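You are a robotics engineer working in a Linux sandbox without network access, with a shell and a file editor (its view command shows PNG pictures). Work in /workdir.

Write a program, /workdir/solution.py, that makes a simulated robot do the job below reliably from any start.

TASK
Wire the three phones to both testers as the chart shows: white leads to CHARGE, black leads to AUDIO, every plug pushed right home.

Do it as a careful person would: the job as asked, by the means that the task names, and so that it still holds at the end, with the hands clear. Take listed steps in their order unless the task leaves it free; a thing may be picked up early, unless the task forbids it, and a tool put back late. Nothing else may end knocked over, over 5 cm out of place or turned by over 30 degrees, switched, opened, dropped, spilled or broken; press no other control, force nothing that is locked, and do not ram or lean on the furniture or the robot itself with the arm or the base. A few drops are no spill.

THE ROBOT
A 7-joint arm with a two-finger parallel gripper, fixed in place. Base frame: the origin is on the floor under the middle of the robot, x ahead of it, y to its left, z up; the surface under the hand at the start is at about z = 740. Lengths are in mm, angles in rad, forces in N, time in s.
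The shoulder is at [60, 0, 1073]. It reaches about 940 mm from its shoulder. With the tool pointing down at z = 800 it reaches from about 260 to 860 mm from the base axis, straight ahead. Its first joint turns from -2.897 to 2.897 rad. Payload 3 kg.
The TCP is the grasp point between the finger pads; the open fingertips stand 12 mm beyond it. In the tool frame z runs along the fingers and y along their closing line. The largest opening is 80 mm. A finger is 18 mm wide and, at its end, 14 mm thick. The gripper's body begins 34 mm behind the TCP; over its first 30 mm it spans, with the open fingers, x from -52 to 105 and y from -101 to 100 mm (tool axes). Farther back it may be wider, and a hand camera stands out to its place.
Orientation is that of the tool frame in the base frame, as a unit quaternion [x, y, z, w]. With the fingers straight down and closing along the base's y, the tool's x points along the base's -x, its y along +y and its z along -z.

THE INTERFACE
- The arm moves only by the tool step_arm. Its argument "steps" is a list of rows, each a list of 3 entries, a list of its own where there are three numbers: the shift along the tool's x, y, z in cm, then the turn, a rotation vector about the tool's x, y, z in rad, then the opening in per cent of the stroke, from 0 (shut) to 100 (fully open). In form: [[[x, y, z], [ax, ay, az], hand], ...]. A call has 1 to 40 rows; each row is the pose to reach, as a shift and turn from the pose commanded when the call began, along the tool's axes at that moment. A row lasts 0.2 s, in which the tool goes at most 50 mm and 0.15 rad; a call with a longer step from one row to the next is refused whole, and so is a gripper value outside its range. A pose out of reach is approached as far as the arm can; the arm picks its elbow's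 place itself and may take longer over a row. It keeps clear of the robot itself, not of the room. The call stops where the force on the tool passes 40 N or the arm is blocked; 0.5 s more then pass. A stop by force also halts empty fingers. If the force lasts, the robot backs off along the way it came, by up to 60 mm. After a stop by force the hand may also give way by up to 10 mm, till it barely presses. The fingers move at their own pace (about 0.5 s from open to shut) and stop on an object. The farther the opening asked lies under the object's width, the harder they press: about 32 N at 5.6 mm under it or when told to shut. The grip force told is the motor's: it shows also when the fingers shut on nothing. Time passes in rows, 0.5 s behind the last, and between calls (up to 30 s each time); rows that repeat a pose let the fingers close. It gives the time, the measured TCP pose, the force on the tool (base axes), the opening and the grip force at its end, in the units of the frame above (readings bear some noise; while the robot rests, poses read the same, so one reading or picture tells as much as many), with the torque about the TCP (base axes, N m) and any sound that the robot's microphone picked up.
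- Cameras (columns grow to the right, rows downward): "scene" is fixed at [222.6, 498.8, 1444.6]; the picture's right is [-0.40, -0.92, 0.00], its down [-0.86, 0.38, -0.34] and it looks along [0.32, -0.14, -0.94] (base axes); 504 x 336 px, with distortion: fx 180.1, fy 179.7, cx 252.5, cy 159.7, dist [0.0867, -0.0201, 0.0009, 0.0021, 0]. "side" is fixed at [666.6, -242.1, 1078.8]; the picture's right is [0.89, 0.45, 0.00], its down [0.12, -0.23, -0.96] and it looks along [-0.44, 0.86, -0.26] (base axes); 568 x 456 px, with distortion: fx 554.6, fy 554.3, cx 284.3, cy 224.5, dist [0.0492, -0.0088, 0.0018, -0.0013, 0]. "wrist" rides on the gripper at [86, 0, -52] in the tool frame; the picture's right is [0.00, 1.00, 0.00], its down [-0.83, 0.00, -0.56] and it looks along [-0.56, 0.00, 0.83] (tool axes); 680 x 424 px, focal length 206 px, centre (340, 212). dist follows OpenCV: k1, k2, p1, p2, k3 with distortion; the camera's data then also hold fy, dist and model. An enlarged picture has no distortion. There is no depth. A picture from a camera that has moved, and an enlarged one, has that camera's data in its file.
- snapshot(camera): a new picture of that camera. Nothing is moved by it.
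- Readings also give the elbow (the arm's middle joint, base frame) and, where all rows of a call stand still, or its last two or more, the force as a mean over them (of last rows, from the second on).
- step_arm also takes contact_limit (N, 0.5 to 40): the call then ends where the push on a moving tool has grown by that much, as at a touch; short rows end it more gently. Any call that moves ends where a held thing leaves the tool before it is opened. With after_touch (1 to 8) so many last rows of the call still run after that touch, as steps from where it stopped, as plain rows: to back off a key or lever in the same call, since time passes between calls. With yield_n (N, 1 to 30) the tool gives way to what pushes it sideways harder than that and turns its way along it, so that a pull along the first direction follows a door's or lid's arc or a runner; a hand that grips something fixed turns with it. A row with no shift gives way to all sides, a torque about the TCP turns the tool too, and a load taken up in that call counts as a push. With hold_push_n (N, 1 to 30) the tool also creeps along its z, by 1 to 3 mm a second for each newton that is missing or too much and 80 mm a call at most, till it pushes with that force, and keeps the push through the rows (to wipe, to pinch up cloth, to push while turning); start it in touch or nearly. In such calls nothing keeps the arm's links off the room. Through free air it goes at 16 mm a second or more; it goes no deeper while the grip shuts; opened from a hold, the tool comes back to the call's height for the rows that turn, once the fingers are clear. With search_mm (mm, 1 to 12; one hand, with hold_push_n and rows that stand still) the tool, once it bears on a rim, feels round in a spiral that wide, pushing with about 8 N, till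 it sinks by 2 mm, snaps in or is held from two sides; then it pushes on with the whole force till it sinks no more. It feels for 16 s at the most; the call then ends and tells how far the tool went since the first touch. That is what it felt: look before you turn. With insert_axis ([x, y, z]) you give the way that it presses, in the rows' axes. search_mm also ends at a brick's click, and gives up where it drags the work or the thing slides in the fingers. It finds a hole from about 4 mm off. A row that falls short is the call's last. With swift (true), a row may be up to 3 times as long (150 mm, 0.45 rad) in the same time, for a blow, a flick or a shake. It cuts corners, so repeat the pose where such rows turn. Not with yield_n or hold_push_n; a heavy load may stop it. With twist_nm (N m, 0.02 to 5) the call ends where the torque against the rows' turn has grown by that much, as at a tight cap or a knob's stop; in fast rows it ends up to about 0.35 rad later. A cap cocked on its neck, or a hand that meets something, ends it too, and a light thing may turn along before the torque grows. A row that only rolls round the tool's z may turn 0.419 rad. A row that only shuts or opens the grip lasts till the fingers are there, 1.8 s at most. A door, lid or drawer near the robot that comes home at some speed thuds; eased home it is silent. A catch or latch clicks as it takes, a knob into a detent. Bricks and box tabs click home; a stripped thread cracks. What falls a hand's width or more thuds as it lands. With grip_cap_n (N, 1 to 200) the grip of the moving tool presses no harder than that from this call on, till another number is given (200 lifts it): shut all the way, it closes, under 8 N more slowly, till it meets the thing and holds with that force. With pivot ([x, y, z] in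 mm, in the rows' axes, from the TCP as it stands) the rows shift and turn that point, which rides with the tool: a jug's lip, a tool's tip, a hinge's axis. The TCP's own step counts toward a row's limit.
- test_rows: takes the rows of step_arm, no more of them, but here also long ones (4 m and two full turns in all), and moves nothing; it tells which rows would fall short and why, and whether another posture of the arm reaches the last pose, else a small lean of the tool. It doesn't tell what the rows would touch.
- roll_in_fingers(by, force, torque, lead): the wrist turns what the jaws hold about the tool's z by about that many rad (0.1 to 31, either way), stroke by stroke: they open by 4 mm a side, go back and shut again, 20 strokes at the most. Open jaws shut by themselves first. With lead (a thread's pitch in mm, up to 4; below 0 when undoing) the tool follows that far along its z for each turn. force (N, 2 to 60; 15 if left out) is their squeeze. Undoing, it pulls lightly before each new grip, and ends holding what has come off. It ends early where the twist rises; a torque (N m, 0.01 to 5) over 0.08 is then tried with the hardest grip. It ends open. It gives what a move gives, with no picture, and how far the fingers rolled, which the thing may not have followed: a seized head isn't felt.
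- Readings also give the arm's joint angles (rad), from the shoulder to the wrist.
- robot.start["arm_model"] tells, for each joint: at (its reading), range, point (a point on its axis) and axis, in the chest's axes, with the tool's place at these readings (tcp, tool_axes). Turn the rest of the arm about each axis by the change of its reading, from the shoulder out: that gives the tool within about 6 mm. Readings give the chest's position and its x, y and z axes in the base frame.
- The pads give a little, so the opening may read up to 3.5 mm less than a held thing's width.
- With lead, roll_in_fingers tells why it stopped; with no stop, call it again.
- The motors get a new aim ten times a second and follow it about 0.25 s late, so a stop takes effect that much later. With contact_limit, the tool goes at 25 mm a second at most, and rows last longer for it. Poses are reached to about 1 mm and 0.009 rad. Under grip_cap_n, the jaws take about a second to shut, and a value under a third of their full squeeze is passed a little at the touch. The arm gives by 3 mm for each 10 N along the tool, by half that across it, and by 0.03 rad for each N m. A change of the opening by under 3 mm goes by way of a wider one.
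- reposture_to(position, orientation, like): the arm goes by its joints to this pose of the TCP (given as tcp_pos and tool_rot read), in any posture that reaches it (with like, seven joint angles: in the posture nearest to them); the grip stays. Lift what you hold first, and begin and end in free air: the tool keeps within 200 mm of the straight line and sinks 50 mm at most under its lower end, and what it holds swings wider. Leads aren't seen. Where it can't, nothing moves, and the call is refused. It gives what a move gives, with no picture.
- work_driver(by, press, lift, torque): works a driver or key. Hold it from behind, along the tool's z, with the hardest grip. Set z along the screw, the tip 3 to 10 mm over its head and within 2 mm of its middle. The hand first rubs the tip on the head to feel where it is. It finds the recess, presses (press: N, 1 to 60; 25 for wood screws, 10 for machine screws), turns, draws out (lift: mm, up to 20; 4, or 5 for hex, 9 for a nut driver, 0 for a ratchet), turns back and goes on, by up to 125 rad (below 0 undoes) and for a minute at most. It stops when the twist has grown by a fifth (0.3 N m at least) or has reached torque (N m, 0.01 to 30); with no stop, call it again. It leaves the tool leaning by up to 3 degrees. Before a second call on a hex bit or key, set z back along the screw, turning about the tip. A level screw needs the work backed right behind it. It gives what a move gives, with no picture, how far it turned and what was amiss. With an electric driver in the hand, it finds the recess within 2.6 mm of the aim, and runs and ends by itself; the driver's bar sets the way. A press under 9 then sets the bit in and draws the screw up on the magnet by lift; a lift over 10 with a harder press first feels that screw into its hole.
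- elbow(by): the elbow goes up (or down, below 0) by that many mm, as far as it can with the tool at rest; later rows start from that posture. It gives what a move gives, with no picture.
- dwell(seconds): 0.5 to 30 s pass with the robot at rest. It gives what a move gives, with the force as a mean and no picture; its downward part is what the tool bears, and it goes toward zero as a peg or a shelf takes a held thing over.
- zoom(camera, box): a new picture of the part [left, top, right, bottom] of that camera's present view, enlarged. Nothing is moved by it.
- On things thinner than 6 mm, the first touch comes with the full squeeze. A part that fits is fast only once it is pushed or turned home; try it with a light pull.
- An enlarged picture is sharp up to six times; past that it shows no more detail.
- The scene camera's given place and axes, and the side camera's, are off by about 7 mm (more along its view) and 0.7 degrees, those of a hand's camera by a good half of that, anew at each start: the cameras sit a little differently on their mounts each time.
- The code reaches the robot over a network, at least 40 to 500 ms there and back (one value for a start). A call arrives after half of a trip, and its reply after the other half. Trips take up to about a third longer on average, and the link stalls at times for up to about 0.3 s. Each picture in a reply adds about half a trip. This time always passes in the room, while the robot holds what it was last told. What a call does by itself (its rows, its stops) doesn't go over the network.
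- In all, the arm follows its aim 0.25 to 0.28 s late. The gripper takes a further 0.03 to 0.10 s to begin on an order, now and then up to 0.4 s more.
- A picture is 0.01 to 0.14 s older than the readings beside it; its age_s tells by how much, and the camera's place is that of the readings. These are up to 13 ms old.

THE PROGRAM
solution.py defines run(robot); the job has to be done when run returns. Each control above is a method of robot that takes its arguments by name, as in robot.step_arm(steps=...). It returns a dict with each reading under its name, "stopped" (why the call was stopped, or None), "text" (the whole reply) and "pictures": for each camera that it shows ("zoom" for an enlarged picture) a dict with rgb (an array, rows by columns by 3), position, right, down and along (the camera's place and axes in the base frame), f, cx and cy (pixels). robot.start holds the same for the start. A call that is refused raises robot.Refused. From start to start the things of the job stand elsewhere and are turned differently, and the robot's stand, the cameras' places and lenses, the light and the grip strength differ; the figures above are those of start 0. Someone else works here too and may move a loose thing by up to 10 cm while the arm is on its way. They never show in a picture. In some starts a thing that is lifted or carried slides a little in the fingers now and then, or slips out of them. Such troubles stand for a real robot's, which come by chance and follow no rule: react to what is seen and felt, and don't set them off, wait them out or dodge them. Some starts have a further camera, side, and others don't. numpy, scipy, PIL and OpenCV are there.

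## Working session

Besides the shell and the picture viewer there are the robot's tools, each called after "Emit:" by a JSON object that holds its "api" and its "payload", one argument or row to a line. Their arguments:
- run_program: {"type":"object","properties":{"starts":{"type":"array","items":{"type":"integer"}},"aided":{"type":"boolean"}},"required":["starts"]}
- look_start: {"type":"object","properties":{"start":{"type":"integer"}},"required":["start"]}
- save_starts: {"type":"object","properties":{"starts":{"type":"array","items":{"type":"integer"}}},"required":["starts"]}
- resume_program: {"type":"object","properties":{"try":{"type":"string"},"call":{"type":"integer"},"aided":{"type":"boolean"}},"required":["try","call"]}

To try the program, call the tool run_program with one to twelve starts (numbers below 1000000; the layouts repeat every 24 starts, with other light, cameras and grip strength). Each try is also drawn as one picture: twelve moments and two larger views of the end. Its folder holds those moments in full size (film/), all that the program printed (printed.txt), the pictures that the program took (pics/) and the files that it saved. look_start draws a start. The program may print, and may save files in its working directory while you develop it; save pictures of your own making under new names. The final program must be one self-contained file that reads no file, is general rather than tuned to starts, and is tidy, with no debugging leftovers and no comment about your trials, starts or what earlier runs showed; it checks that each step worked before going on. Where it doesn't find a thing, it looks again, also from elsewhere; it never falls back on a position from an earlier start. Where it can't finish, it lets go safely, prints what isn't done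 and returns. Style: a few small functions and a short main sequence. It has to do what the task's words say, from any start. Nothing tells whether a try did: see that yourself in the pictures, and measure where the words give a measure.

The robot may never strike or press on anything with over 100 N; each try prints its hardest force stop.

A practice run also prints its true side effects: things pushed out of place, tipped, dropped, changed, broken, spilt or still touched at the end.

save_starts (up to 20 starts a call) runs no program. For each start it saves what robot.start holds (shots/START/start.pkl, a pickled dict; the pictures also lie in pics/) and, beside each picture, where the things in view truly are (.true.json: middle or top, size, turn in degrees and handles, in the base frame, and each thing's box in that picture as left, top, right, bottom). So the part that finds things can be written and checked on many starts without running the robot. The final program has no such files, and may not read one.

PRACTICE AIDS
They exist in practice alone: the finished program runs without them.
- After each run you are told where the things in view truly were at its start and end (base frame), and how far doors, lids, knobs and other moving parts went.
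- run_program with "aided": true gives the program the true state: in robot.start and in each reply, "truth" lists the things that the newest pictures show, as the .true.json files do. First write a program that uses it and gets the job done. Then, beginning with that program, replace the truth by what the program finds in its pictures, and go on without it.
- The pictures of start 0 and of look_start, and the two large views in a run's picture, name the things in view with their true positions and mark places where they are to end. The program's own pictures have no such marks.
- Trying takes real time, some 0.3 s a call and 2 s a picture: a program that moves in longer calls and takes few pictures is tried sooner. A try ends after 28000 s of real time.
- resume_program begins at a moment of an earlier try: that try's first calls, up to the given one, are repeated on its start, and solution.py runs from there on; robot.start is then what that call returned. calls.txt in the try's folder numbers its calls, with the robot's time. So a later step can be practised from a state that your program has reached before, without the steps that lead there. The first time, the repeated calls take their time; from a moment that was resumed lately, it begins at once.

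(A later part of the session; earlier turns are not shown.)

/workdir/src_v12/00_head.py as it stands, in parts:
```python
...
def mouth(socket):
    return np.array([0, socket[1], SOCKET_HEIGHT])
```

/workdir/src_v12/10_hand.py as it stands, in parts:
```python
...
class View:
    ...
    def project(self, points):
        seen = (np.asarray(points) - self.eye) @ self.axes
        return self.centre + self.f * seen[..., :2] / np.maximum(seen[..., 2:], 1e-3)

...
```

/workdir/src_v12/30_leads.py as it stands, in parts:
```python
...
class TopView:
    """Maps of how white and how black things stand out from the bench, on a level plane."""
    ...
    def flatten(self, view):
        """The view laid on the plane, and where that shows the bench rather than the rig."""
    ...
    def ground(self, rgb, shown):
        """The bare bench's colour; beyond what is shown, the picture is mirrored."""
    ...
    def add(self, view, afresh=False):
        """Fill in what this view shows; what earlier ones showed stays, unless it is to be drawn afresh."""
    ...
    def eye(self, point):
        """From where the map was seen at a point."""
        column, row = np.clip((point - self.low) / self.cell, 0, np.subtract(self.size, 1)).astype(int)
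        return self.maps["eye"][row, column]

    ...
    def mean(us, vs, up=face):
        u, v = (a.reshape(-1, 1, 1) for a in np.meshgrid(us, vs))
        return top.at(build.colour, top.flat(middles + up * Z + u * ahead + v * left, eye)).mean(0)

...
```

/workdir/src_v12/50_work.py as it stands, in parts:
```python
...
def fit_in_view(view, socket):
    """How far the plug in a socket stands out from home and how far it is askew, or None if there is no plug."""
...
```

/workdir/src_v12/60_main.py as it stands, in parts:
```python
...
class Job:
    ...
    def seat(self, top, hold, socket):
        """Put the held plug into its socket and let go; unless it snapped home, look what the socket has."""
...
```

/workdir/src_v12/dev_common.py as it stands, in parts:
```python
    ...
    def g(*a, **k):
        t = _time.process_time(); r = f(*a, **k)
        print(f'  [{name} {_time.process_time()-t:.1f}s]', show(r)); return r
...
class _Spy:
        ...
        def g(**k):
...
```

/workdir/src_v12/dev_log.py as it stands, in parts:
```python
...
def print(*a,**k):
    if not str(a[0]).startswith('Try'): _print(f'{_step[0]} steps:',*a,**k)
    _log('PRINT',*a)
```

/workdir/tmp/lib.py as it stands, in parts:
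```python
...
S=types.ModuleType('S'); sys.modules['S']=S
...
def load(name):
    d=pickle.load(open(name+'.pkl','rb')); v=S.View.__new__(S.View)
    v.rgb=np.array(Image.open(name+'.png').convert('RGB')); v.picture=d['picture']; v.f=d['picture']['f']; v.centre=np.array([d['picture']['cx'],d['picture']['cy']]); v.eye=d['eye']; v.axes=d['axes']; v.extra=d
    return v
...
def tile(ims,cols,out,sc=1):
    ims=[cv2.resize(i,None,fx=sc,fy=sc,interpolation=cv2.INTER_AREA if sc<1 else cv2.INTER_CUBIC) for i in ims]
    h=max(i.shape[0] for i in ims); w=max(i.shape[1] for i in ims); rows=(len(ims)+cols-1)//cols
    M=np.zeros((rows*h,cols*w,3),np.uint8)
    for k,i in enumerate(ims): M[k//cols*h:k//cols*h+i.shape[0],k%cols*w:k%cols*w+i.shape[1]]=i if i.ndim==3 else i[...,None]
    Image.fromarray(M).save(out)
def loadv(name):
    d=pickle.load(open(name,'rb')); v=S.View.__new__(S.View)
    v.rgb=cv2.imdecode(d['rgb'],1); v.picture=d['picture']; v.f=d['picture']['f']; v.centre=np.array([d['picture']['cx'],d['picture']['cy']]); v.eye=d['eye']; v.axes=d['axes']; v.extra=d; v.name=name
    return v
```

```bash
cd /workdir && cat src/30_leads.py && cat tmp/ed.py && cat src/dev_common.py src/dev_log.py
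```

```text
# ---------------------------------------------------------------- plugs and cables

@dataclass(eq=False)
class Plug:
    """A loose plug: its body's front, where it points, its middle's height, and how well it was seen."""
    kind: str
    front: np.ndarray
    heading: float
    z: float = 3.5
    score: float = 0.0

    def behind(self, distance):
        return self.front - distance * towards(self.heading)

    @property
    def grip(self):
        return self.behind(GRIP_BACK)

    @property
    def root(self):
        return self.behind(BUILDS[self.kind].length + BOOT)

    @property
    def rise(self):
        """How far it clearly lies above the bench. Its shadow makes a black plug seem higher than a white one."""
        build = BUILDS[self.kind]
        seen = self.z - build.height / 2 - (1.5 if build.colour == "black" else -0.5)
        return seen if seen > 1.6 else 0.0

    def overlaps(self, other):
        along, across = turn(Z, -self.heading)[:2, :2] @ (other.behind(11) - self.behind(11))
        return abs(along) < 18 and abs(across) < 0.8 * BUILDS[self.kind].width

    def moved(self, other):
        """How far this pose is from another's, in mm."""
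        return np.linalg.norm(self.front - other.front) + 30 * abs(wrap(self.heading - other.heading))


class TopView:
    """Maps of how white and how black things stand out from the bench, on a level plane."""

    def __init__(self, low, high, cell, z=3.5):
        self.low, self.cell, self.z = np.array(low, float), cell, z
        self.size = tuple(int(n) for n in (high - self.low) / cell)
        self.maps = {name: np.zeros(self.size[::-1], np.float32) for name in ("white", "black", "seen")}
        self.maps["eye"] = np.zeros((*self.size[::-1], 3), np.float32)

    def flatten(self, view):
        """The view laid on the plane, and where that shows the bench rather than the rig."""
        corners = np.float32([(0, 0), (1, 0), (1, 1), (0, 1)]) * 50
        seen = np.float32([*view.eye[:2] + 100 * view.axes[:2, 2] - self.low]) / self.cell + corners
        pixels = view.project(np.c_[self.low + seen * self.cell, [self.z] * 4])
        warp = cv2.getPerspectiveTransform(np.float32(pixels), np.float32(seen))
        shown = cv2.warpPerspective(np.ones(view.rgb.shape[:2], np.uint8), warp, self.size, flags=cv2.INTER_NEAREST)
        for low, high in RIG_BOXES + [[-1.5], [1.5]]:
            box = grid(*zip(low, high))
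            box[:, 2] = box[:, 2].clip(0, view.eye[2] - 30)
            hidden = view.eye + (box - view.eye) * (view.eye[2] - self.z) / (view.eye[2] - box[:, 2:])
            cv2.fillConvexPoly(shown, cv2.convexHull(np.int32((hidden[:, :2] - self.low) / self.cell)), 0)
        return cv2.warpPerspective(view.rgb, warp, self.size, borderMode=cv2.BORDER_REPLICATE), shown > 0

    def ground(self, rgb, shown):
        """The bare bench's colour; beyond what is shown, the picture is mirrored."""
        skip = round(3 / self.cell)
        rgb, hidden = rgb[::skip, ::skip], ~shown[::skip, ::skip]
        nearest = ndimage.distance_transform_edt(hidden, return_distances=False, return_indices=True)
        rows, cols = 2 * nearest - np.indices(hidden.shape)
        mirrored = rgb[rows.clip(0, hidden.shape[0] - 1), cols.clip(0, hidden.shape[1] - 1)]
        return cv2.resize(cv2.medianBlur(mirrored, 21), self.size)

    def add(self, view, afresh=False):
        """Fill in what this view shows; what earlier ones showed stays, unless it is to be drawn afresh."""
        rgb, shown = self.flatten(view)
        new = shown & (afresh | (self.maps["seen"] == 0))
        r, _, b = ((rgb[new] + 4.0) / (self.ground(rgb, shown)[new] + 4.0)).T
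        self.maps["white"][new] = ramp(b, 1.1, 1.6) * ramp(b / r, 1.1, 1.35)
        self.maps["black"][new] = ramp(r / np.sqrt(b / r), 0.6, 0.36) * ramp(b / r, 0.98, 1.2)
        self.maps["eye"][new | (self.maps["seen"] == 0)] = view.eye
        self.maps["seen"][new] = 1
        return self.derive()

    def derive(self):
        """From the colour maps: where the bench is taken, and where a cable of each colour may run."""
        self.maps["taken"] = np.float32(np.maximum(self.maps["white"], self.maps["black"]) > 0.6)
        for colour, other, full in (("white", "black", 0.65), ("black", "white", 0.55)):
            ridge = cv2.GaussianBlur(self.maps[colour], (0, 0), 1.3 / self.cell)
            crest = cv2.dilate(ridge, None, iterations=round(3 / self.cell))
            cable = ramp(ridge, 0, (0.85 * crest).clip(0.27, full))
            unknown = np.maximum(1 - self.maps["seen"], cv2.dilate(self.maps[other], None))
            self.maps[colour + " way"] = np.maximum(3 * cable, 2.3 * unknown)
        return self

    def at(self, name, points):
        """The values of a map at an array of points."""
        cells = ((points - self.low) / self.cell).astype(np.float32)
        rows = np.resize(cells, (cells.size // 2000 + 1, 1000, 2))
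        values = cv2.remap(self.maps[name], rows, None, cv2.INTER_LINEAR)
        return values.ravel()[:cells.size // 2].reshape(cells.shape[:-1])

    def eye(self, point):
        """From where the map was seen at a point."""
        column, row = np.clip((point - self.low) / self.cell, 0, np.subtract(self.size, 1)).astype(int)
        return self.maps["eye"][row, column]

    def flat(self, points, eye):
        """Where points in space show on the map."""
        rays = points - eye
        return eye[:2] + rays[..., :2] * (self.z - eye[2]) / rays[..., 2:]

    def draw(self, name, points, width, value):
        cells = np.int32((np.asarray(points) - self.low) / self.cell)
        cv2.polylines(self.maps[name], [cells], False, value, int(width / self.cell))


def stereo(views, middle, z):
    """From two views side by side: a map of what lies at height z, and of what hangs in the "air" over it."""
    tops = [TopView(middle - 120, middle + 120, 0.5, z).add(view) for view in views]
    left, right = (top.maps for top in tops)
    disc = cv2.getStructuringElement(cv2.MORPH_ELLIPSE, (5, 5))
    full = [np.max([m["white"], m["black"], 1 - m["seen"]], axis=0) for m in (left, right)]
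    lying = np.minimum(*(cv2.dilate(f, disc) for f in full))
    hanging = [m["taken"] * (cv2.dilate(lying * m["seen"], disc) < 0.5) for m in (left, right)]
    near = tops[0]

    def layer(view, image, height):
        scale = (view.eye[2] - z) / (view.eye[2] - height)
        warp = np.c_[scale * np.eye(2), (1 - scale) * (view.eye[:2] - near.low) / near.cell]
        return cv2.warpAffine(image, warp, near.size, flags=cv2.WARP_INVERSE_MAP)

    near.maps = {colour: np.minimum(np.minimum(*full), np.maximum(left[colour], right[colour]))
                 for colour in ("white", "black")}
    near.maps["seen"] = np.maximum(left["seen"], right["seen"])
    near.maps["air"] = np.max([np.minimum(*map(layer, views, images, [height] * 2))
                               for images in ((hanging[0], right["taken"]), (left["taken"], hanging[1]))
                               for height in np.arange(z + 8, max(z + 20, 44), 2)], axis=0)
    near.derive().maps["taken"] = np.float32(lying * np.maximum(left["taken"], right["taken"]) > 0.6)
    return near


def plug_scores(top, kind, middles, headings, margin):
    """How well a plug's upper face fits at each pose: filled `margin` inside it, empty that far outside."""
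    build, eye = BUILDS[kind], top.eye(middles[0, :2])
    ahead, left = (np.c_[towards(headings + angle), 0 * headings] for angle in (0, np.pi / 2))
    face = 0 if kind == "jack" else 0.4 * build.height

    def mean(us, vs, up=face):
        u, v = (a.reshape(-1, 1, 1) for a in np.meshgrid(us, vs))
        return top.at(build.colour, top.flat(middles + up * Z + u * ahead + v * left, eye)).mean(0)

    def outside(us, vs):
        return np.minimum(mean(us, vs), mean(us, vs, face - 0.7 * build.height))

    end, half, both = build.length / 2, build.width / 2, np.array([-1, 1])
    along, across = np.linspace(3 - end, end - 3, 6), (half - 1.5) * both
    body = mean(along, [margin - half, 0, half - margin])
    sides = (outside(along, [-half - margin]) + outside(along, [half + margin])) / 2
    nose = mean([end - margin], [*across, 0]) - outside([end + margin, end + 3.5], (half - 0.5) * both)
    tail = mean([margin - end], across) - outside([-end - margin, -end - 5], max(half - 1.5, 4.2) * both)
    stub = mean(-end - np.array([2, 6, 10, 14, 18]), [0], 0)
    beyond = mean(end + build.tip + np.array([2, 5, 8]), 1.5 * both)
    return np.sqrt(stub) * body * (0.45 * (body - sides) + 0.3 * nose + 0.25 * tail - 0.2 * beyond).clip(0)


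def fit_plug(tops, plug, margin, shifts, turns, rises=(0,), eye=None):
    """The best pose on a grid of changes; rises go along the line of sight from `eye`."""
    half, middle = BUILDS[plug.kind].length / 2, lifted(plug.behind(BUILDS[plug.kind].length / 2), plug.z)
    sight = Z if eye is None else (eye - middle) / (eye[2] - plug.z)
    dx, dy, dh, dz = (a.ravel() for a in np.meshgrid(shifts, shifts, turns, rises))
    middles, headings = middle + np.c_[dx, dy, 0 * dz] + dz[:, None] * sight, plug.heading + dh
    scores = np.mean([plug_scores(top, plug.kind, middles, headings, margin) for top in tops], axis=0)
    k = scores.argmax()
    front = middles[k, :2] + half * towards(headings[k])
    return Plug(plug.kind, front, wrap(headings[k]), middles[k, 2], scores[k])


def trace(top, colour, start, heading, length, beam=600):
    """Smooth ways along a cable: for each step their (points, headings, costs, parents)."""
    changes = np.array([0, 0.012, -0.012, 0.035, -0.035, 0.08, -0.08, 0.2, -0.2])
    offsets = grid([-1.5, 0, 1.5], [0], [-0.12, -0.06, 0, 0.06, 0.12])
    points = start + offsets[:, :1] * towards(heading + np.pi / 2)
    headings, costs, bends = heading + offsets[:, 2], np.zeros(15), np.zeros(15)
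    steps = [(points, headings, costs, np.zeros(15, int))]
    for _ in range(int(length / TRACE_STEP)):
        parent, change = (a.ravel() for a in np.meshgrid(np.arange(len(points)), changes))
        jolt = change / (0.012 + 0.25 * abs(bends[parent]))
        bends = (bends[parent] + change).clip(-0.6, 0.6)
        points = points[parent] + TRACE_STEP * towards(headings[parent] + bends / 2)
        headings = headings[parent] + bends
        costs = costs[parent] + 3 - top.at(colour + " way", points) + np.log1p(jolt ** 2 / 4) + 2 * bends ** 2
        keep = costs.argsort()
        keep = keep[costs[keep] < costs[keep[0]] + 45]
        cells = np.round(np.c_[points, headings / 0.04, bends / 0.04][keep]) @ [1e9, 1e6, 1e3, 1]
        keep = keep[np.sort(np.unique(cells, return_index=True)[1])]
        areas = np.round(np.c_[points / 6, headings / 0.4][keep]) @ [1e6, 1e3, 1]
        by_area = np.argsort(areas, kind="stable")
        rank = np.arange(len(keep)) - np.searchsorted(areas[by_area], areas[by_area])
        keep = keep[np.sort(by_area[rank < 20])[:beam]]
        points, headings, costs, bends = points[keep], headings[keep], costs[keep], bends[keep]
        steps.append((points, headings, costs, parent[keep]))
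    return steps


def cable_of(top, plug, length):
    """Points along the first stretch of a plug's cable, and its headings there toward the plug."""
    steps = trace(top, BUILDS[plug.kind].colour, plug.root, plug.heading + np.pi, length, 100)
    way, index = [], 0
    for points, _, _, parents in reversed(steps):
        way.insert(0, points[index])
        index = parents[index]
    return np.array(way), bearing_of(-np.gradient(way, axis=0).T)


def find_plugs(top, colour):
    """The plugs of a colour on the bench. Where a cable seems to run on from its nose, a plug is less likely."""
    mass = cv2.GaussianBlur(top.maps[colour], (0, 0), 3.5 / top.cell)
    lumps = top.low + np.argwhere((mass == ndimage.maximum_filter(mass, 7)) & (mass > 0.5))[:, ::-1] * top.cell
    found = []
    for lump, (kind, build) in itertools.product(lumps[lumps[:, 0] > BENCH_FRONT - 15], BUILDS.items()):
        if build.colour == colour:
            plug = fit_plug([top], Plug(kind, lump + [build.length / 2, 0], 0.0), 1.8, span(6, 2), span(np.pi, 0.15))
            found.append(fit_plug([top], plug, 1.4, span(3, 0.75), span(0.12, 0.04)))
    plugs = []
    for plug in sorted(found, key=lambda p: -p.score):
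        if plug.score > 0.33 and not any(p.overlaps(plug) for p in plugs):
            ring = plug.front + np.array([5, 7, 9, 11])[:, None, None] * towards(plug.heading + span(1.4, 0.1))
            runs_on = np.maximum(top.at(colour, ring), 1 - top.at("seen", ring)).max(1).min()
            plugs.append(replace(plug, score=plug.score * (1 - runs_on / 4)))
    return plugs


def join_costs(top, colour, ends):
    """A table of how poorly a cable of the right length joins two ends: loose plugs, or sockets with a plug."""
    def on_map(end):
        """Root, heading, and how much longer the cable seems for hanging nearer the camera there."""
        if isinstance(end, Plug):
            return end.root, end.heading, 0
        root = mouth(end) - (BUILDS[end[0]].length + BOOT) * X
        return top.flat(root, top.eye(root[:2])), 0.0, 20

    def arrival(steps, root, heading, length):
        return min((costs + (np.linalg.norm(points - root, axis=1) - 3).clip(0) / 2
                    + 5 * abs(wrap(headings - heading))).min() + ((n * TRACE_STEP - length) / 13) ** 2
                   for n, (points, headings, costs, _) in enumerate(steps) if n * TRACE_STEP >= CABLE_LENGTH - 90)

    ends, table = [on_map(end) for end in ends], np.zeros((len(ends), len(ends)))
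    for row, (start, ahead, more) in zip(table, ends):
        steps = trace(top, colour, start, ahead + np.pi, CABLE_LENGTH + 80)
        row[:] = [arrival(steps, root, heading, CABLE_LENGTH + more + extra) for root, heading, extra in ends]
    return np.minimum(table, table.T) + 0.3 * abs(table - table.T).clip(0, 40)


def patch(points, heading, us, vs):
    """For each point a grid round it, `us` along the heading and `vs` across."""
    u, v = (a.reshape(-1, 1) for a in np.meshgrid(us, vs))
    return np.asarray(points)[..., None, :] + u * towards(heading) + v * towards(heading + np.pi / 2)


def clutter(top, point, heading, width, name="taken"):
    """The area of things (mm²) where the fingers come down beside something that wide."""
    across = width / 2 + np.arange(2.5, GRIP_PLAY + FINGER_THICKNESS + 1)
    return top.at(name, patch(point, heading, span(10, 1), np.r_[across, -across])).sum()


def sub(path, old, new):
    path='/workdir/src/'+path
    s=open(path).read(); assert s.count(old)==1,(path,old,s.count(old)); open(path,'w').write(s.replace(old,new))
def between(path, a, b, new):
    path='/workdir/src/'+path
    s=open(path).read(); i=s.index(a); j=s.index(b,i) if b else len(s); open(path,'w').write(s[:i]+new+s[j:])
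H,A,R,L,P,W,M='00_head.py 10_hand.py 20_rig.py 30_leads.py 40_plan.py 50_work.py 60_main.py'.split()
# ---- development only
import pickle as _pk, time as _time, functools as _ft
from PIL import Image as _Im
np.set_printoptions(precision=2, suppress=True, linewidth=170)
def _save_view(name, v, **extra):
    _Im.fromarray(v.rgb).save(name + '.png', compress_level=3)
    _pk.dump(dict(picture={k: x for k, x in v.picture.items() if k != 'rgb'}, eye=v.eye, axes=v.axes, **extra), open(name + '.pkl', 'wb'))
def _trace(name, show=lambda r: r):
    f = globals()[name]
    @_ft.wraps(f)
    def g(*a, **k):
        t = _time.process_time(); r = f(*a, **k)
        print(f'  [{name} {_time.process_time()-t:.1f}s]', show(r)); return r
    globals()[name] = g
_logf=None
def _log(*a):
    global _logf
    if _logf is None: _logf=open('log.txt','w')
    _logf.write(' '.join(map(str,a))+'\n'); _logf.flush()
_ncall=[0]
def _why(s): return '' if not s else 'touch' if 'changed by as much' in s else 'STOP '+s[:160]
class _Spy:
    def __init__(s,robot): s._r=robot; s.start=robot.start; s.Refused=robot.Refused; s.hand=None; s.truth=robot.start.get('truth')
    def __getattr__(s,name):
        f=getattr(s._r,name)
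        def g(**k):
            r=f(**k); _ncall[0]+=1
            if r.get('truth'): s.truth=r['truth']
            if name not in('zoom','snapshot','test_rows') and s.hand:
                h=s.hand; old=h.reading; h.reading=r
                o=' '.join(f'{a[:7]}={np.round(b,1)}' for a,b in k.items() if a not in('steps','position','orientation'))
                hd=np.degrees(np.arctan2(h.rot[0,1]*-1,h.rot[1,1]))
                _log(f"{_ncall[0]} t{r['clock']:.0f} {name[:6]} n{len(k.get('steps',[]))} {o or ''} pos {np.round(h.pos,1)} h{hd:.0f} F {np.round(h.force,1)} gap {h.gap} G{r.get('gripper_force')} J {np.round(r['joint angles'],1)} {_why(r['stopped'])} {r.get('sound') or ''}")
                if 'search_mm' in k or 'heard' in r['text'] or 'sound' in r['text']: _log('   TEXT',' | '.join(l for l in r['text'].split('\n') if not l.startswith(('clock','tcp','tool_','force','moment','finger','gripper','joint','elbow','chest'))))
                h.reading=old
            return r
        return g
_Hand_init=Hand.__init__
def _init(self,robot):
    spy=_Spy(robot); spy.hand=self; _Hand_init(self,spy)
Hand.__init__=_init
MAX_STEPS=48
def _fmt(e): return f'{e.kind[0]}({e.front[0]:.0f},{e.front[1]:.0f},{np.degrees(e.heading):.0f}|{e.score*100:.0f})' if isinstance(e,Plug) else f'[{e[0][0]}{e[1]:.0f}]'
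def _hook(name, after=None, before=None):
    f=globals()[name]
    def g(*a,**k):
        if before: before(*a,**k)
        t=_time.process_time()
        try: r=f(*a,**k)
        except Trouble as e: _log(f'!! {name}: {e}'); raise
        if after: after(r,_time.process_time()-t,*a,**k)
        return r
    globals()[name]=g
_H=[None]; _tag=['x']; _step=[0]
_look=Hand.look
def _look2(self,*a,**k):
    v=_look(self,*a,**k); _H[0]=self
    _pk.dump(dict(picture={k: x for k, x in v.picture.items() if k != 'rgb'}, eye=v.eye, axes=v.axes, pos=self.pos, rot=self.rot, truth=_truth(self), rgb=cv2.imencode('.jpg',v.rgb,[1,97,cv2.IMWRITE_JPEG_SAMPLING_FACTOR,cv2.IMWRITE_JPEG_SAMPLING_FACTOR_444])[1]), open(f'v{_step[0]:02d}_{_ncall[0]:04d}_{_tag[0]}.pkl','wb'))
    return v
Hand.look=_look2
def _truth(h):
    out=[]
    for t in h.robot.truth or []:
        if 'plug' in t['name']:
            c=(np.array(t['centre'])-h.origin)@h.axes; out.append((t['name'].split()[0],c,wrap(np.radians(t['yaw']+90)-np.arctan2(h.axes[1,0],h.axes[0,0])),t['tilt']))
    return out
def _near_truth(h,p):
    T=_truth(h)
    if not T: return ''
    n,c,hd,tilt=min(T,key=lambda t:np.linalg.norm(t[1][:2]-p[:2])); f=c[:2]+{'wide':11.5,'slim':11,'black':8}[n]*towards(hd)
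    return f' TRUE {n} front {np.round(f,1)} z{c[2]:.1f} h{np.degrees(hd):.0f} tilt{tilt}' if np.linalg.norm(c[:2]-p[:2])<25 else ''
def _settag(t):
    def f(*a,**k): _tag[0]=t
    return f
def _sv(hand,seated,doubts,y):
    _tag[0]='survey'; _step[0]+=1; _log(f'===== step {_step[0]} call {_ncall[0]} seated',' '.join(_fmt(s) for s in SOCKETS if s in seated),'y',y); _pk.dump((hand.origin,hand.axes,hand.mount,hand.shoulder,set(seated)),open(f'f{_step[0]:02d}.pkl','wb'))
_hook('survey',before=_sv,after=lambda r,t,*a,**k:_log(f'** survey {t:.1f}s',' '.join(map(_fmt,r[2])),'extra '+' '.join(map(_fmt,r[3])) if r[3] else ''))
_hook('pair_up',after=lambda r,t,*a:_log(f'** leads {t:.1f}s',' '.join(_fmt(a)+'~'+_fmt(b) for a,b in r)))
_hook('next_move',after=lambda r,t,*a:r and _log(f'** move',_fmt(r[0]),'->',_fmt(r[1])))
_hook('odd_move',after=lambda r,t,*a:_log(f'** move',_fmt(r[0]),'->',_fmt(r[1]),'ODD'))
_hook('look_closer',before=_settag('hover'),after=lambda r,t,h,top,p,*a:_log(f'** exact {t:.1f}s',_fmt(r[0]),np.round(r[0].front,1),f'z {r[0].z:.1f} p 0',_near_truth(h,r[0].grip)))
_hook('best_hold',after=lambda r,t,h,near,p,*a:_log('!! best_hold: the plug cannot be reached') if r is None else _log(f'** hold {t:.1f}s','SQUARE' if r.square else 'cable' if r.gaps[0]<1 else 'plug',np.round(r.pos),f'h{np.degrees(bearing_of(-r.rot[:,0])):.0f} lean {np.hypot(*r.rot[:2,2]):.1f} skew {wrap(r.plug.heading-p.heading):.2f} w{r.width:.1f} entry',r.entry[:2],'clutter',round(float(clutter(near,r.pos[:2],bearing_of(-r.rot[:,0]),r.width,'other')))))
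_hook('set_aside',before=lambda *a:_log('** set_aside',_fmt(a[2].plug)),after=lambda r,t,h,*a:_log(f'** put down {t:.1f}s',np.round(h.pos)))
_hook('make_room',before=lambda h:_log('** make room')); _hook('plug_in'); _hook('carry'); _hook('draw_out',before=lambda h,top,s:_log('** draw out',_fmt(s)))
_hook('push_again',before=lambda h,s,g:_log('** push again',_fmt(s),np.round(g,2)))
def _pinched(r,t,h,hold):
    _tag[0]='grip'; h.look(h.pos+h.rot@[0,0,9],6); _log('** gripped gap',h.gap,'DOWNGRADED' if hold.square and not r.square else '','above',round(h.pos[2]-hold.pos[2],1),_near_truth(h,h.pos))
_hook('pinch',after=_pinched)
def _pre(h,s,front):
    _tag[0]='held'; h.look(h.pos+h.rot@[0,0,9],6); _log('** ready:',_fmt(s),'front at',np.round(h.pos+h.rot@front-[0,s[1],35],1),_near_truth(h,h.pos))
_hook('insert',before=_pre,after=lambda r,t,h,s,front:_log('** pushed',r,'snap' in h.heard,np.round(h.pos+h.rot@front-[0,s[1],35],1)))
_hook('fit_of',before=_settag('seat'))
_hook('fit_in_view',after=lambda r,t,v,s:_log('** seat',_fmt(s),r if r is None else f'{r.gap:.2f} sk{np.degrees(r.skew):.0f}',_near_truth(_H[0],mouth(s)-[10,0,0])))
_hook('calibrate',after=lambda r,t,h:_log('** frame',h.origin,h.mount[:3],np.degrees(h.mount[3:]),h.shoulder))
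_hook('read_chart',after=lambda r,t,*a:_log('** links',[(a[1],b[1]) for a,b in r]))
_print=print
def print(*a,**k):
    if not str(a[0]).startswith('Try'): _print(f'{_step[0]} steps:',*a,**k)
    _log('PRINT',*a)
```

```bash
cd /workdir/tmp && grep -n '\*\* seat\|===== step 19\|===== step 20' ../runs/030_start293/log.txt | sed -n 1,60p | cut -c1-100; cat > s293.py <<'E'
from lib import *
fs=sorted(glob.glob('/workdir/runs/030_start293/v19_*seat.pkl'))
ims=[]
for f in fs[6:]:
    v=loadv(f)
    y=v.eye[1]
    # which socket is in the middle
    so=min(S.SOCKETS,key=lambda s:np.linalg.norm(v.project(S.mouth(s)-30*S.X)-[340,212]))
    top=S.TopView((-100,so[1]-50),(0,so[1]+50),0.25,S.SOCKET_HEIGHT)
    rgb,shown=top.flatten(v); g=top.ground(rgb,shown); top.add(v)
    print(os.path.basename(f),so,S.fit_in_view(v,so))
    ims+= [rgb[120:280,120:], g[120:280,120:], np.uint8(255*top.maps['black'][120:280,120:])]
tile(ims,6,'/tmp/a.png',0.9)
E
python s293.py
```

```text
560:===== step 19 call 571 seated [w230] [w198] [w166] [s89] [s3] [s-83] [j-24] [j-110] [j-166] [j-1
566:** seat [w230] 0.30 sk0 
568:** seat [w198] 0.80 sk2 
570:** seat [w166] 0.60 sk1 
572:** seat [s89] -0.20 sk0 
574:** seat [s3] -0.30 sk0 
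576:** seat [s-83] 0.20 sk-3 
578:** seat [j-24] 0.00 sk0 
580:** seat [j-110] -0.10 sk1 
582:** seat [j-166] None 
584:** seat [j-166] None 
586:** seat [j-166] 0.20 sk0 
588:** seat [j-198] None 
590:** seat [j-198] None 
592:** seat [j-198] None 
594:** seat [j-230] 0.00 sk0 
609:** seat [w198] 0.40 sk0 
620:===== step 20 call 633 seated [w230] [w198] [w166] [s89] [s3] [s-83] [j-24] [j-110] [j-166] [j-2
671:** seat [w230] 0.40 sk-1 
673:** seat [w198] 0.30 sk0 
675:** seat [w166] 0.50 sk2 
677:** seat [s89] -0.10 sk0 
679:** seat [s3] -0.30 sk0 
681:** seat [s-83] 0.10 sk0 
683:** seat [j-24] -0.10 sk1 
685:** seat [j-110] -0.30 sk0 
687:** seat [j-166] -1.50 sk0 
689:** seat [j-198] None 
691:** seat [j-198] None 
693:** seat [j-198] None 
695:** seat [j-230] 0.10 sk-2 
767:** seat [w230] -0.10 sk0 
769:** seat [w198] 0.60 sk3 
771:** seat [w166] 0.80 sk3 
773:** seat [s89] -0.30 sk0 
775:** seat [s3] -0.20 sk1 
777:** seat [s-83] 0.00 sk0 
779:** seat [j-24] 0.00 sk0 
781:** seat [j-110] -0.10 sk0 
783:** seat [j-166] -1.50 sk1 
785:** seat [j-198] None 
787:** seat [j-198] None 
789:** seat [j-198] None 
791:** seat [j-230] 0.10 sk0 
805:** seat [w166] 0.90 sk-2 
819:** seat [w166] 0.50 sk0 
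881:** seat [w230] 0.50 sk0 
883:** seat [w198] 0.50 sk0 
885:** seat [w166] 0.20 sk0 
887:** seat [s89] 0.00 sk2 
889:** seat [s3] -0.10 sk0 
891:** seat [s-83] 0.10 sk0 
893:** seat [j-24] 0.10 sk0 
895:** seat [j-110] 0.00 sk0 
897:** seat [j-166] None 
899:** seat [j-166] None 
901:** seat [j-166] 0.20 sk0 
903:** seat [j-198] None 
905:** seat [j-198] None 
907:** seat [j-198] None 
v19_0595_seat.pkl ('jack', -24.0) Fit(gap=np.float64(-0.09999999999999876), skew=np.float64(0.0))
v19_0597_seat.pkl ('jack', -110.0) Fit(gap=np.float64(-0.09999999999999876), skew=np.float64(0.0))
v19_0599_seat.pkl ('jack', -166.0) None
v19_0601_seat.pkl ('jack', -166.0) None
v19_0603_seat.pkl ('jack', -166.0) Fit(gap=np.float64(0.2000000000000015), skew=np.float64(0.0))
v19_0605_seat.pkl ('jack', -198.0) None
v19_0607_seat.pkl ('jack', -198.0) None
v19_0609_seat.pkl ('jack', -198.0) None
v19_0611_seat.pkl ('jack', -230.0) Fit(gap=np.float64(1.3322676295501878e-15), skew=np.float64(0.0))
v19_0625_seat.pkl ('wide', 198.0) Fit(gap=np.float64(0.4000000000000017), skew=np.float64(0.0))
```

View /tmp/a.png

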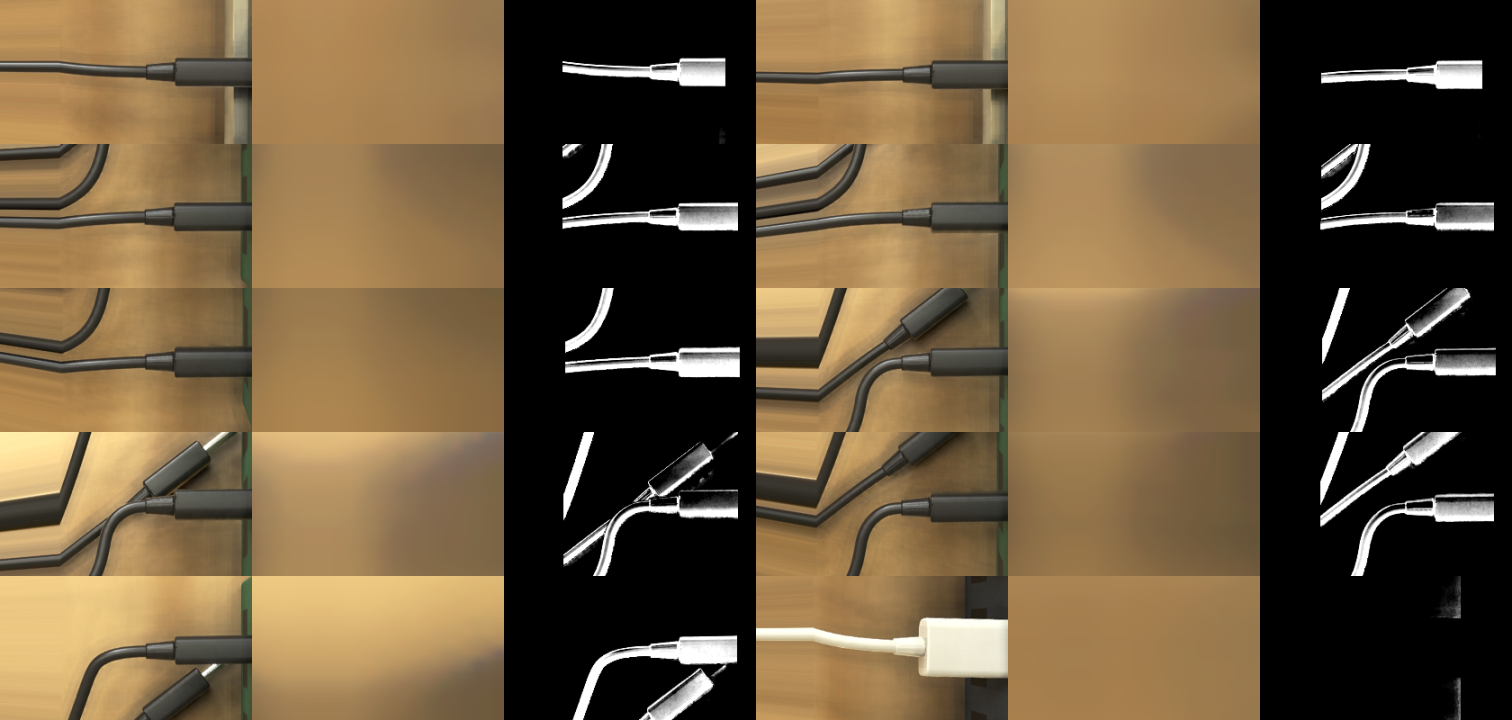

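```bash
cd /workdir/tmp && nproc && ls -d ../runs/0[23]*_start* | sed 's/.*runs\///; s/_.*//' | uniq -c | tr '\n' ' ' && ls ../runs/0[23]*/v*seat.pkl | wc -l && cat ../src/40_plan.py
```

```text
2
      1 020      12 021      12 022      12 023      12 024       2 025       4 026      12 027      12 028      12 029      12 030 2970
# ---------------------------------------------------------------- which plug goes where

def camera_pose(eye, lean):
    rot = tool_axes(0, lean)
    return np.array(eye, float) - rot @ CAMERA_PLACE, rot


def look_down(hand, point, height, zoom, sides=(0,), upright=0.0):
    """Pictures of a point from as nearly above it as the arm can get, `sides` to its left."""
    for slope in (0, 0.15, 0.3, 0.45, 0.7, 1.1):
        lean = min(np.arctan(slope) - upright, 0.3)
        poses = [camera_pose(point + [-slope * height, side, height], lean) for side in sides]
        if all(hand.can(*pose) for pose in poses):
            break
    views = []
    for pose in poses:
        hand.travel(*pose, opening=0)
        views.append(hand.look(point, zoom))
    return views


def loose_plugs(top, seated, doubts):
    """The likeliest plugs for the empty sockets, the colours that fall short, and the plugs too many."""
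    found = [next((checked for seen, checked in doubts if seen.kind == plug.kind and seen.moved(plug) < 8), plug)
             for colour in ("white", "black") for plug in find_plugs(top, colour)]
    plugs, short, spare = [], set(), []
    for kind, build in BUILDS.items():
        due = sum(s[0] == kind and s not in seated for s in SOCKETS)
        likely = sorted((p for p in found if p.kind == kind and p.score > 0.27), key=lambda p: -p.score)
        plugs += likely[:due + min(due, 2)]
        short |= {build.colour} if sum(p.score > 0.58 for p in likely) < due else set()
        spare += [p for p in likely[due:] if p.score > 0.55]
    return plugs, short, spare


def survey(hand, seated, doubts, y):
    """Look over the bench from above `y`, and beside the testers too if plugs are missing.

    Gives the sharpest map, a map on which hanging cables run unbroken, the loose plugs, and those too many.
    """
    seamless = TopView((-400, -372), (150, 430), 1.0)
    hand.travel(*camera_pose((-200, y, 305), -0.27), opening=0)
    for box in ((60, 140, 350, 321), (330, 140, 620, 321), (215, 0, 465, 156), (0, 0, 250, 156), (430, 0, 680, 156)):
        seamless.add(hand.look(box=box))
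    top = copy.deepcopy(seamless)
    plugs, short, spare = loose_plugs(top, seated, doubts)
    for side in (1, -1) if "white" in short else (-1, 1):
        if short:
            hand.travel(*camera_pose((-200, side * 270, 280), 0.2), opening=0)
            view = hand.look(np.array([30, side * 340, 0]), 5)
            seamless.add(view)
            plugs, short, spare = loose_plugs(top.add(view, afresh=True), seated, doubts)
    return top, seamless, plugs, spare


def pairings(ends, most):
    """All ways to make up to so many pairs of the ends."""
    if len(ends) < 2 or most == 0:
        yield []
        return
    yield from pairings(ends[1:], most)
    for k in range(1, len(ends)):
        yield from ([(ends[0], ends[k])] + rest for rest in pairings(ends[1:k] + ends[k + 1:], most - 1))


def kind_of(end):
    return end.kind if isinstance(end, Plug) else end[0]


def memory_cost(pair, known):
    """How far the two ends are from having been one lead at the last look."""
    def change(now, before):
        if isinstance(now, Plug) and isinstance(before, Plug) and now.kind == before.kind:
            return min(now.moved(before) / 4, 16)
        return 0 if now == before else 20
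    return min([change(pair[0], a) + change(pair[1], b) for lead in known for a, b in (lead, lead[::-1])] + [20])


def fold_cost(a, b):
    """How unlike two plugs lie to those of a folded lead: side by side, the same way round."""
    if not isinstance(b, Plug):
        return 10
    apart, ahead = b.front - a.front, unit(towards(a.heading) + towards(b.heading))
    return min((abs(np.linalg.norm(apart) - 42) + abs(apart @ ahead)) / 5 + 10 * abs(wrap(a.heading - b.heading)), 16)


def pair_up(top, plugs, links, seated, known):
    """The leads, each a loose plug and its other end: a loose plug, or the socket that it is in."""
    leads = []
    for colour, kinds in (("white", {"wide", "slim"}), ("black", {"jack"})):
        due = [link for link in links if kind_of(link[0]) in kinds and not seated.issuperset(link)]
        ends = [plug for plug in plugs if plug.kind in kinds] + [s for link in due for s in link if s in seated]
        joins, costs = join_costs(top, colour, ends), {}
        for (i, a), (j, b) in itertools.combinations(enumerate(ends), 2):
            if isinstance(a, Plug) and {kind_of(a), kind_of(b)} == kinds:
                doubt = sum(50 * max(0.75 - end.score, 0) for end in (a, b) if isinstance(end, Plug))
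                costs[a, b] = 40 * np.tanh(joins[i, j] / 50) + memory_cost((a, b), known) + fold_cost(a, b) + doubt - 72
        leads += min(pairings(ends, len(due)), key=lambda pairs: sum(costs.get(pair, np.inf) for pair in pairs))
    return leads


def covers(way, plug, clear=40):
    """How much a cable along these points would hinder a grip on the plug."""
    return ramp(np.linalg.norm(way - plug.grip, axis=1).min(), clear, 0.45 * clear)


def plugged_way(first, second):
    """Roughly where a lead will lie between two sockets."""
    t = np.linspace(0, 1, 50)[:, None]
    depth = 4 / 3 * np.sqrt(max(CABLE_LENGTH ** 2 - 1.3 * (first[1] - second[1]) ** 2, 0)) / 2
    loop = np.c_[-32 - 3 * depth * t * (1 - t), first[1] + (second[1] - first[1]) * t * t * (3 - 2 * t)]
    return np.r_[[(-12, first[1])], loop, [(-12, second[1])]]


def first_move(top, lead, link, misses):
    """(cost, plug, socket): the better way to begin a link with a loose lead. A long carry swings its other end."""
    moves = []
    for (a, b), (first, second) in itertools.product((lead, lead[::-1]), (link, link[::-1])):
        if a.kind == first[0]:
            sweep = np.linspace((-70, first[1]), (a.behind(230) + b.behind(230)) / 2, 30)
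            way, later = abs(a.front[1] - first[1]), abs(b.front[1] - second[1])
            cost = (covers(sweep, b) + (way + later) / 400 + 0.45 * ramp(way, 60, 150) + ramp(a.score, 0.6, 0.3)
                    + 0.5 * ramp(clutter(top, a.grip, a.heading, BUILDS[a.kind].width + 4), 10, 60)
                    + sum(0.3 for miss in misses if np.linalg.norm(miss.pos[:2] - a.grip) < 20))
            moves.append((cost, a, first))
    return min(moves, key=lambda move: move[0], default=(np.inf, None, None))


def odd_move(plugs, links, seated):
    """For want of a whole lead: the likeliest plug and a socket for its colour, of a begun link if there is one."""
    sockets = [s for link in sorted(links, key=seated.isdisjoint) for s in link if s not in seated]
    moves = [(p, s) for p in plugs for s in sockets if BUILDS[p.kind].colour == BUILDS[s[0]].colour]
    if not moves:
        raise Trouble("no plug was found for the empty sockets")
    return max(moves, key=lambda move: move[0].score + 0.1 * (move[0].kind == move[1][0]))


def next_move(top, leads, links, seated, misses):
    """The plug to take next and its socket: a begun link first, else so that cables cover few loose plugs."""
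    for plug, end in leads:
        if not isinstance(end, Plug):
            return plug, next(s for link in links if end in link for s in link if s != end)
    links = [link for link in links if not seated.intersection(link)]
    moves = {(lead, link): first_move(top, lead, link, misses) for lead in leads for link in links}
    moves = {key: move for key, move in moves.items() if move[1]}
    hinder = {(link, lead): sum(covers(plugged_way(*link), plug) for plug in lead) for lead in leads for link in links}
    lying = {lead: np.vstack([np.r_[np.linspace(p.behind(-12), p.root, 9), cable_of(top, p, 150)[0]] for p in lead])
             for lead in leads}
    beside = {(other, lead): sum(covers(lying[other], plug, 26) for plug in lead) for lead in leads for other in leads}

    @functools.cache
    def best(leads, links):
        options = [(move[0] + sum(hinder[link, other] + beside[other, lead] for other in leads - {lead})
                    + best(leads - {lead}, links - {link})[0], move[1:])
                   for (lead, link), move in moves.items() if lead in leads and link in links]
        return min(options, key=lambda option: option[0], default=(0, None))

    return best(frozenset(leads), frozenset(links))[1]
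```

```bash
cd /workdir/tmp && cat > seatall.py <<'E'
from lib import *
from multiprocessing import Pool
cv2.setNumThreads(1)
old=S.TopView.ground
def even(self,rgb,shown): return np.broadcast_to(np.median(rgb[shown][::7],axis=0),rgb.shape)
def even7(self,rgb,shown): return np.broadcast_to(np.percentile(rgb[shown][::7],65,axis=0),rgb.shape)
def one(f):
    v=loadv(f)
    so=min(S.SOCKETS,key=lambda s:np.linalg.norm(v.project(S.mouth(s)-30*S.X)-[340,212]))
    out=[]
    for g in (old,even,even7):
        S.TopView.ground=g
        r=S.fit_in_view(v,so); out.append(None if r is None else tuple(r))
    return f,so,out
if __name__=='__main__':
    fs=sorted(f for r in ('023','024','027','028','029','030') for f in glob.glob(f'/workdir/runs/{r}*/v*seat.pkl'))
    t=time.time()
    with Pool(2) as p: R=p.map(one,fs,20)
    pickle.dump(R,open('seatall.pkl','wb')); print(len(R),time.time()-t)
E
OMP_NUM_THREADS=1 OPENBLAS_NUM_THREADS=1 python seatall.py; cat > seatcmp.py <<'E'
import pickle,numpy as np
R=pickle.load(open('seatall.pkl','rb'))
for kind in ('jack','slim','wide'):
    rs=[r for r in R if r[1][0]==kind]
    print(kind,len(rs),'None:',[sum(r[2][k] is None for r in rs) for k in range(3)])
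    both=np.array([[x[0] for x in r[2]] for r in rs if all(r[2])])
    ok=both[:,0]<1.5
    print(' mean',both[ok].mean(0),'sd',both[ok].std(0),'<-0.7',(both<-0.7).sum(0))
    for r in rs:
        if len({x is None for x in r[2]})>1 or (all(r[2]) and np.ptp([x[0] for x in r[2]])>0.6): print('  ',r[0][14:],r[1][1],[None if x is None else round(float(x[0]),1) for x in r[2]])
E
python seatcmp.py
```

```text
1800 141.50651288032532
jack 866 None: [91, 68, 70]
 mean [-0.17250996 -0.14169987 -0.15471448] sd [0.34406552 0.3250715  0.32992768] <-0.7 [24 15 19]
   023_start127/v21_0628_seat.pkl -166.0 [9.2, 9.3, 10.2]
   023_start127/v21_0662_seat.pkl -166.0 [7.3, 7.3, 8.0]
   023_start127/v21_0673_seat.pkl -166.0 [1.5, 1.8, 5.0]
   023_start127/v21_0675_seat.pkl -166.0 [4.5, 5.2, 5.7]
   023_start127/v26_0838_seat.pkl -166.0 [2.3, 2.0, 3.4]
   023_start127/v26_0850_seat.pkl -166.0 [2.9, 2.9, 0.5]
   023_start127/v34_1116_seat.pkl -198.0 [None, 12.2, None]
   023_start127/v34_1118_seat.pkl -198.0 [None, 6.4, None]
   023_start127/v42_1332_seat.pkl -198.0 [12.3, None, None]
   023_start142/v17_0609_seat.pkl -198.0 [0.4, -0.3, -0.3]
   024_start158/v29_0854_seat.pkl -230.0 [-1.4, -0.5, -1.5]
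   024_start165/v26_1250_seat.pkl -198.0 [-1.3, -0.6, -0.6]
   024_start165/v30_1348_seat.pkl -166.0 [None, 0.0, -0.1]
   024_start165/v30_1352_seat.pkl -198.0 [None, -0.2, -0.1]
   024_start165/v33_1524_seat.pkl -166.0 [-1.1, -0.3, -0.2]
   028_start243/v16_0556_seat.pkl -198.0 [-0.5, 0.2, 0.2]
   028_start243/v20_0666_seat.pkl -166.0 [-0.8, -0.1, 0.0]
   028_start243/v22_0750_seat.pkl -166.0 [-1.0, -0.1, 0.1]
   028_start243/v22_0752_seat.pkl -198.0 [-1.0, 0.1, 0.2]
   028_start243/v24_0856_seat.pkl -166.0 [-1.5, -0.2, 0.1]
   028_start243/v24_0858_seat.pkl -198.0 [-1.0, -0.3, 0.0]
   028_start257/v13_0477_seat.pkl -198.0 [-0.8, -0.1, -0.1]
   030_start293/v19_0599_seat.pkl -166.0 [None, 0.0, 0.4]
   030_start293/v19_0601_seat.pkl -166.0 [None, -0.2, 0.0]
   030_start293/v19_0605_seat.pkl -198.0 [None, 0.2, 0.2]
   030_start293/v19_0607_seat.pkl -198.0 [None, 8.2, 8.5]
   030_start293/v19_0609_seat.pkl -198.0 [None, 0.0, 0.3]
   030_start293/v23_0715_seat.pkl -166.0 [-1.5, -0.3, 0.0]
   030_start293/v23_0717_seat.pkl -198.0 [None, -0.2, -0.1]
   030_start293/v23_0719_seat.pkl -198.0 [None, 8.2, 8.9]
   030_start293/v23_0721_seat.pkl -198.0 [None, 0.2, 0.1]
   030_start293/v27_0821_seat.pkl -166.0 [None, -0.1, 0.1]
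   030_start293/v27_0823_seat.pkl -198.0 [None, 0.0, -0.1]
   030_start293/v27_0825_seat.pkl -198.0 [None, 5.2, 8.4]
   030_start293/v27_0827_seat.pkl -198.0 [None, 0.2, 0.3]
   030_start293/v31_0945_seat.pkl -166.0 [None, 0.2, 0.4]
   030_start293/v31_0947_seat.pkl -166.0 [None, -0.2, 0.0]
   030_start293/v31_0951_seat.pkl -198.0 [None, 0.1, -0.1]
   030_start293/v31_0953_seat.pkl -198.0 [None, 5.5, 7.5]
   030_start293/v31_0955_seat.pkl -198.0 [None, -0.2, -0.3]
   030_start293/v39_1166_seat.pkl -166.0 [None, -0.1, 0.1]
   030_start293/v39_1168_seat.pkl -166.0 [None, -0.3, -0.1]
   030_start293/v39_1172_seat.pkl -198.0 [None, -1.4, 0.0]
   030_start293/v39_1176_seat.pkl -198.0 [-1.5, -0.2, -0.1]
   030_start293/v45_1382_seat.pkl -166.0 [-0.5, 0.1, -0.5]
slim 433 None: [30, 30, 30]
 mean [ 0.01717172 -0.00025253 -0.01666667] sd [0.36119622 0.36393603 0.36177871] <-0.7 [4 4 4]
wide 501 None: [87, 87, 87]
 mean [0.33457711 0.31144279 0.25248756] sd [0.36964881 0.37105257 0.36827726] <-0.7 [1 1 1]
   023_start132/v22_0690_seat.pkl 198.0 [3.5, 3.6, 0.2]
   023_start132/v24_0767_seat.pkl 198.0 [3.3, 3.5, 0.0]
```

```bash
cd /workdir/tmp && python - <<'E'
from lib import *
ims=[loadv('/workdir/runs/'+f).rgb for f in ('023_start127/v34_1116_seat.pkl','023_start127/v34_1118_seat.pkl','023_start127/v42_1332_seat.pkl','023_start132/v22_0690_seat.pkl')]
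tile(ims,2,'/tmp/a.png',0.7)
E
```

```text
(no output)
```

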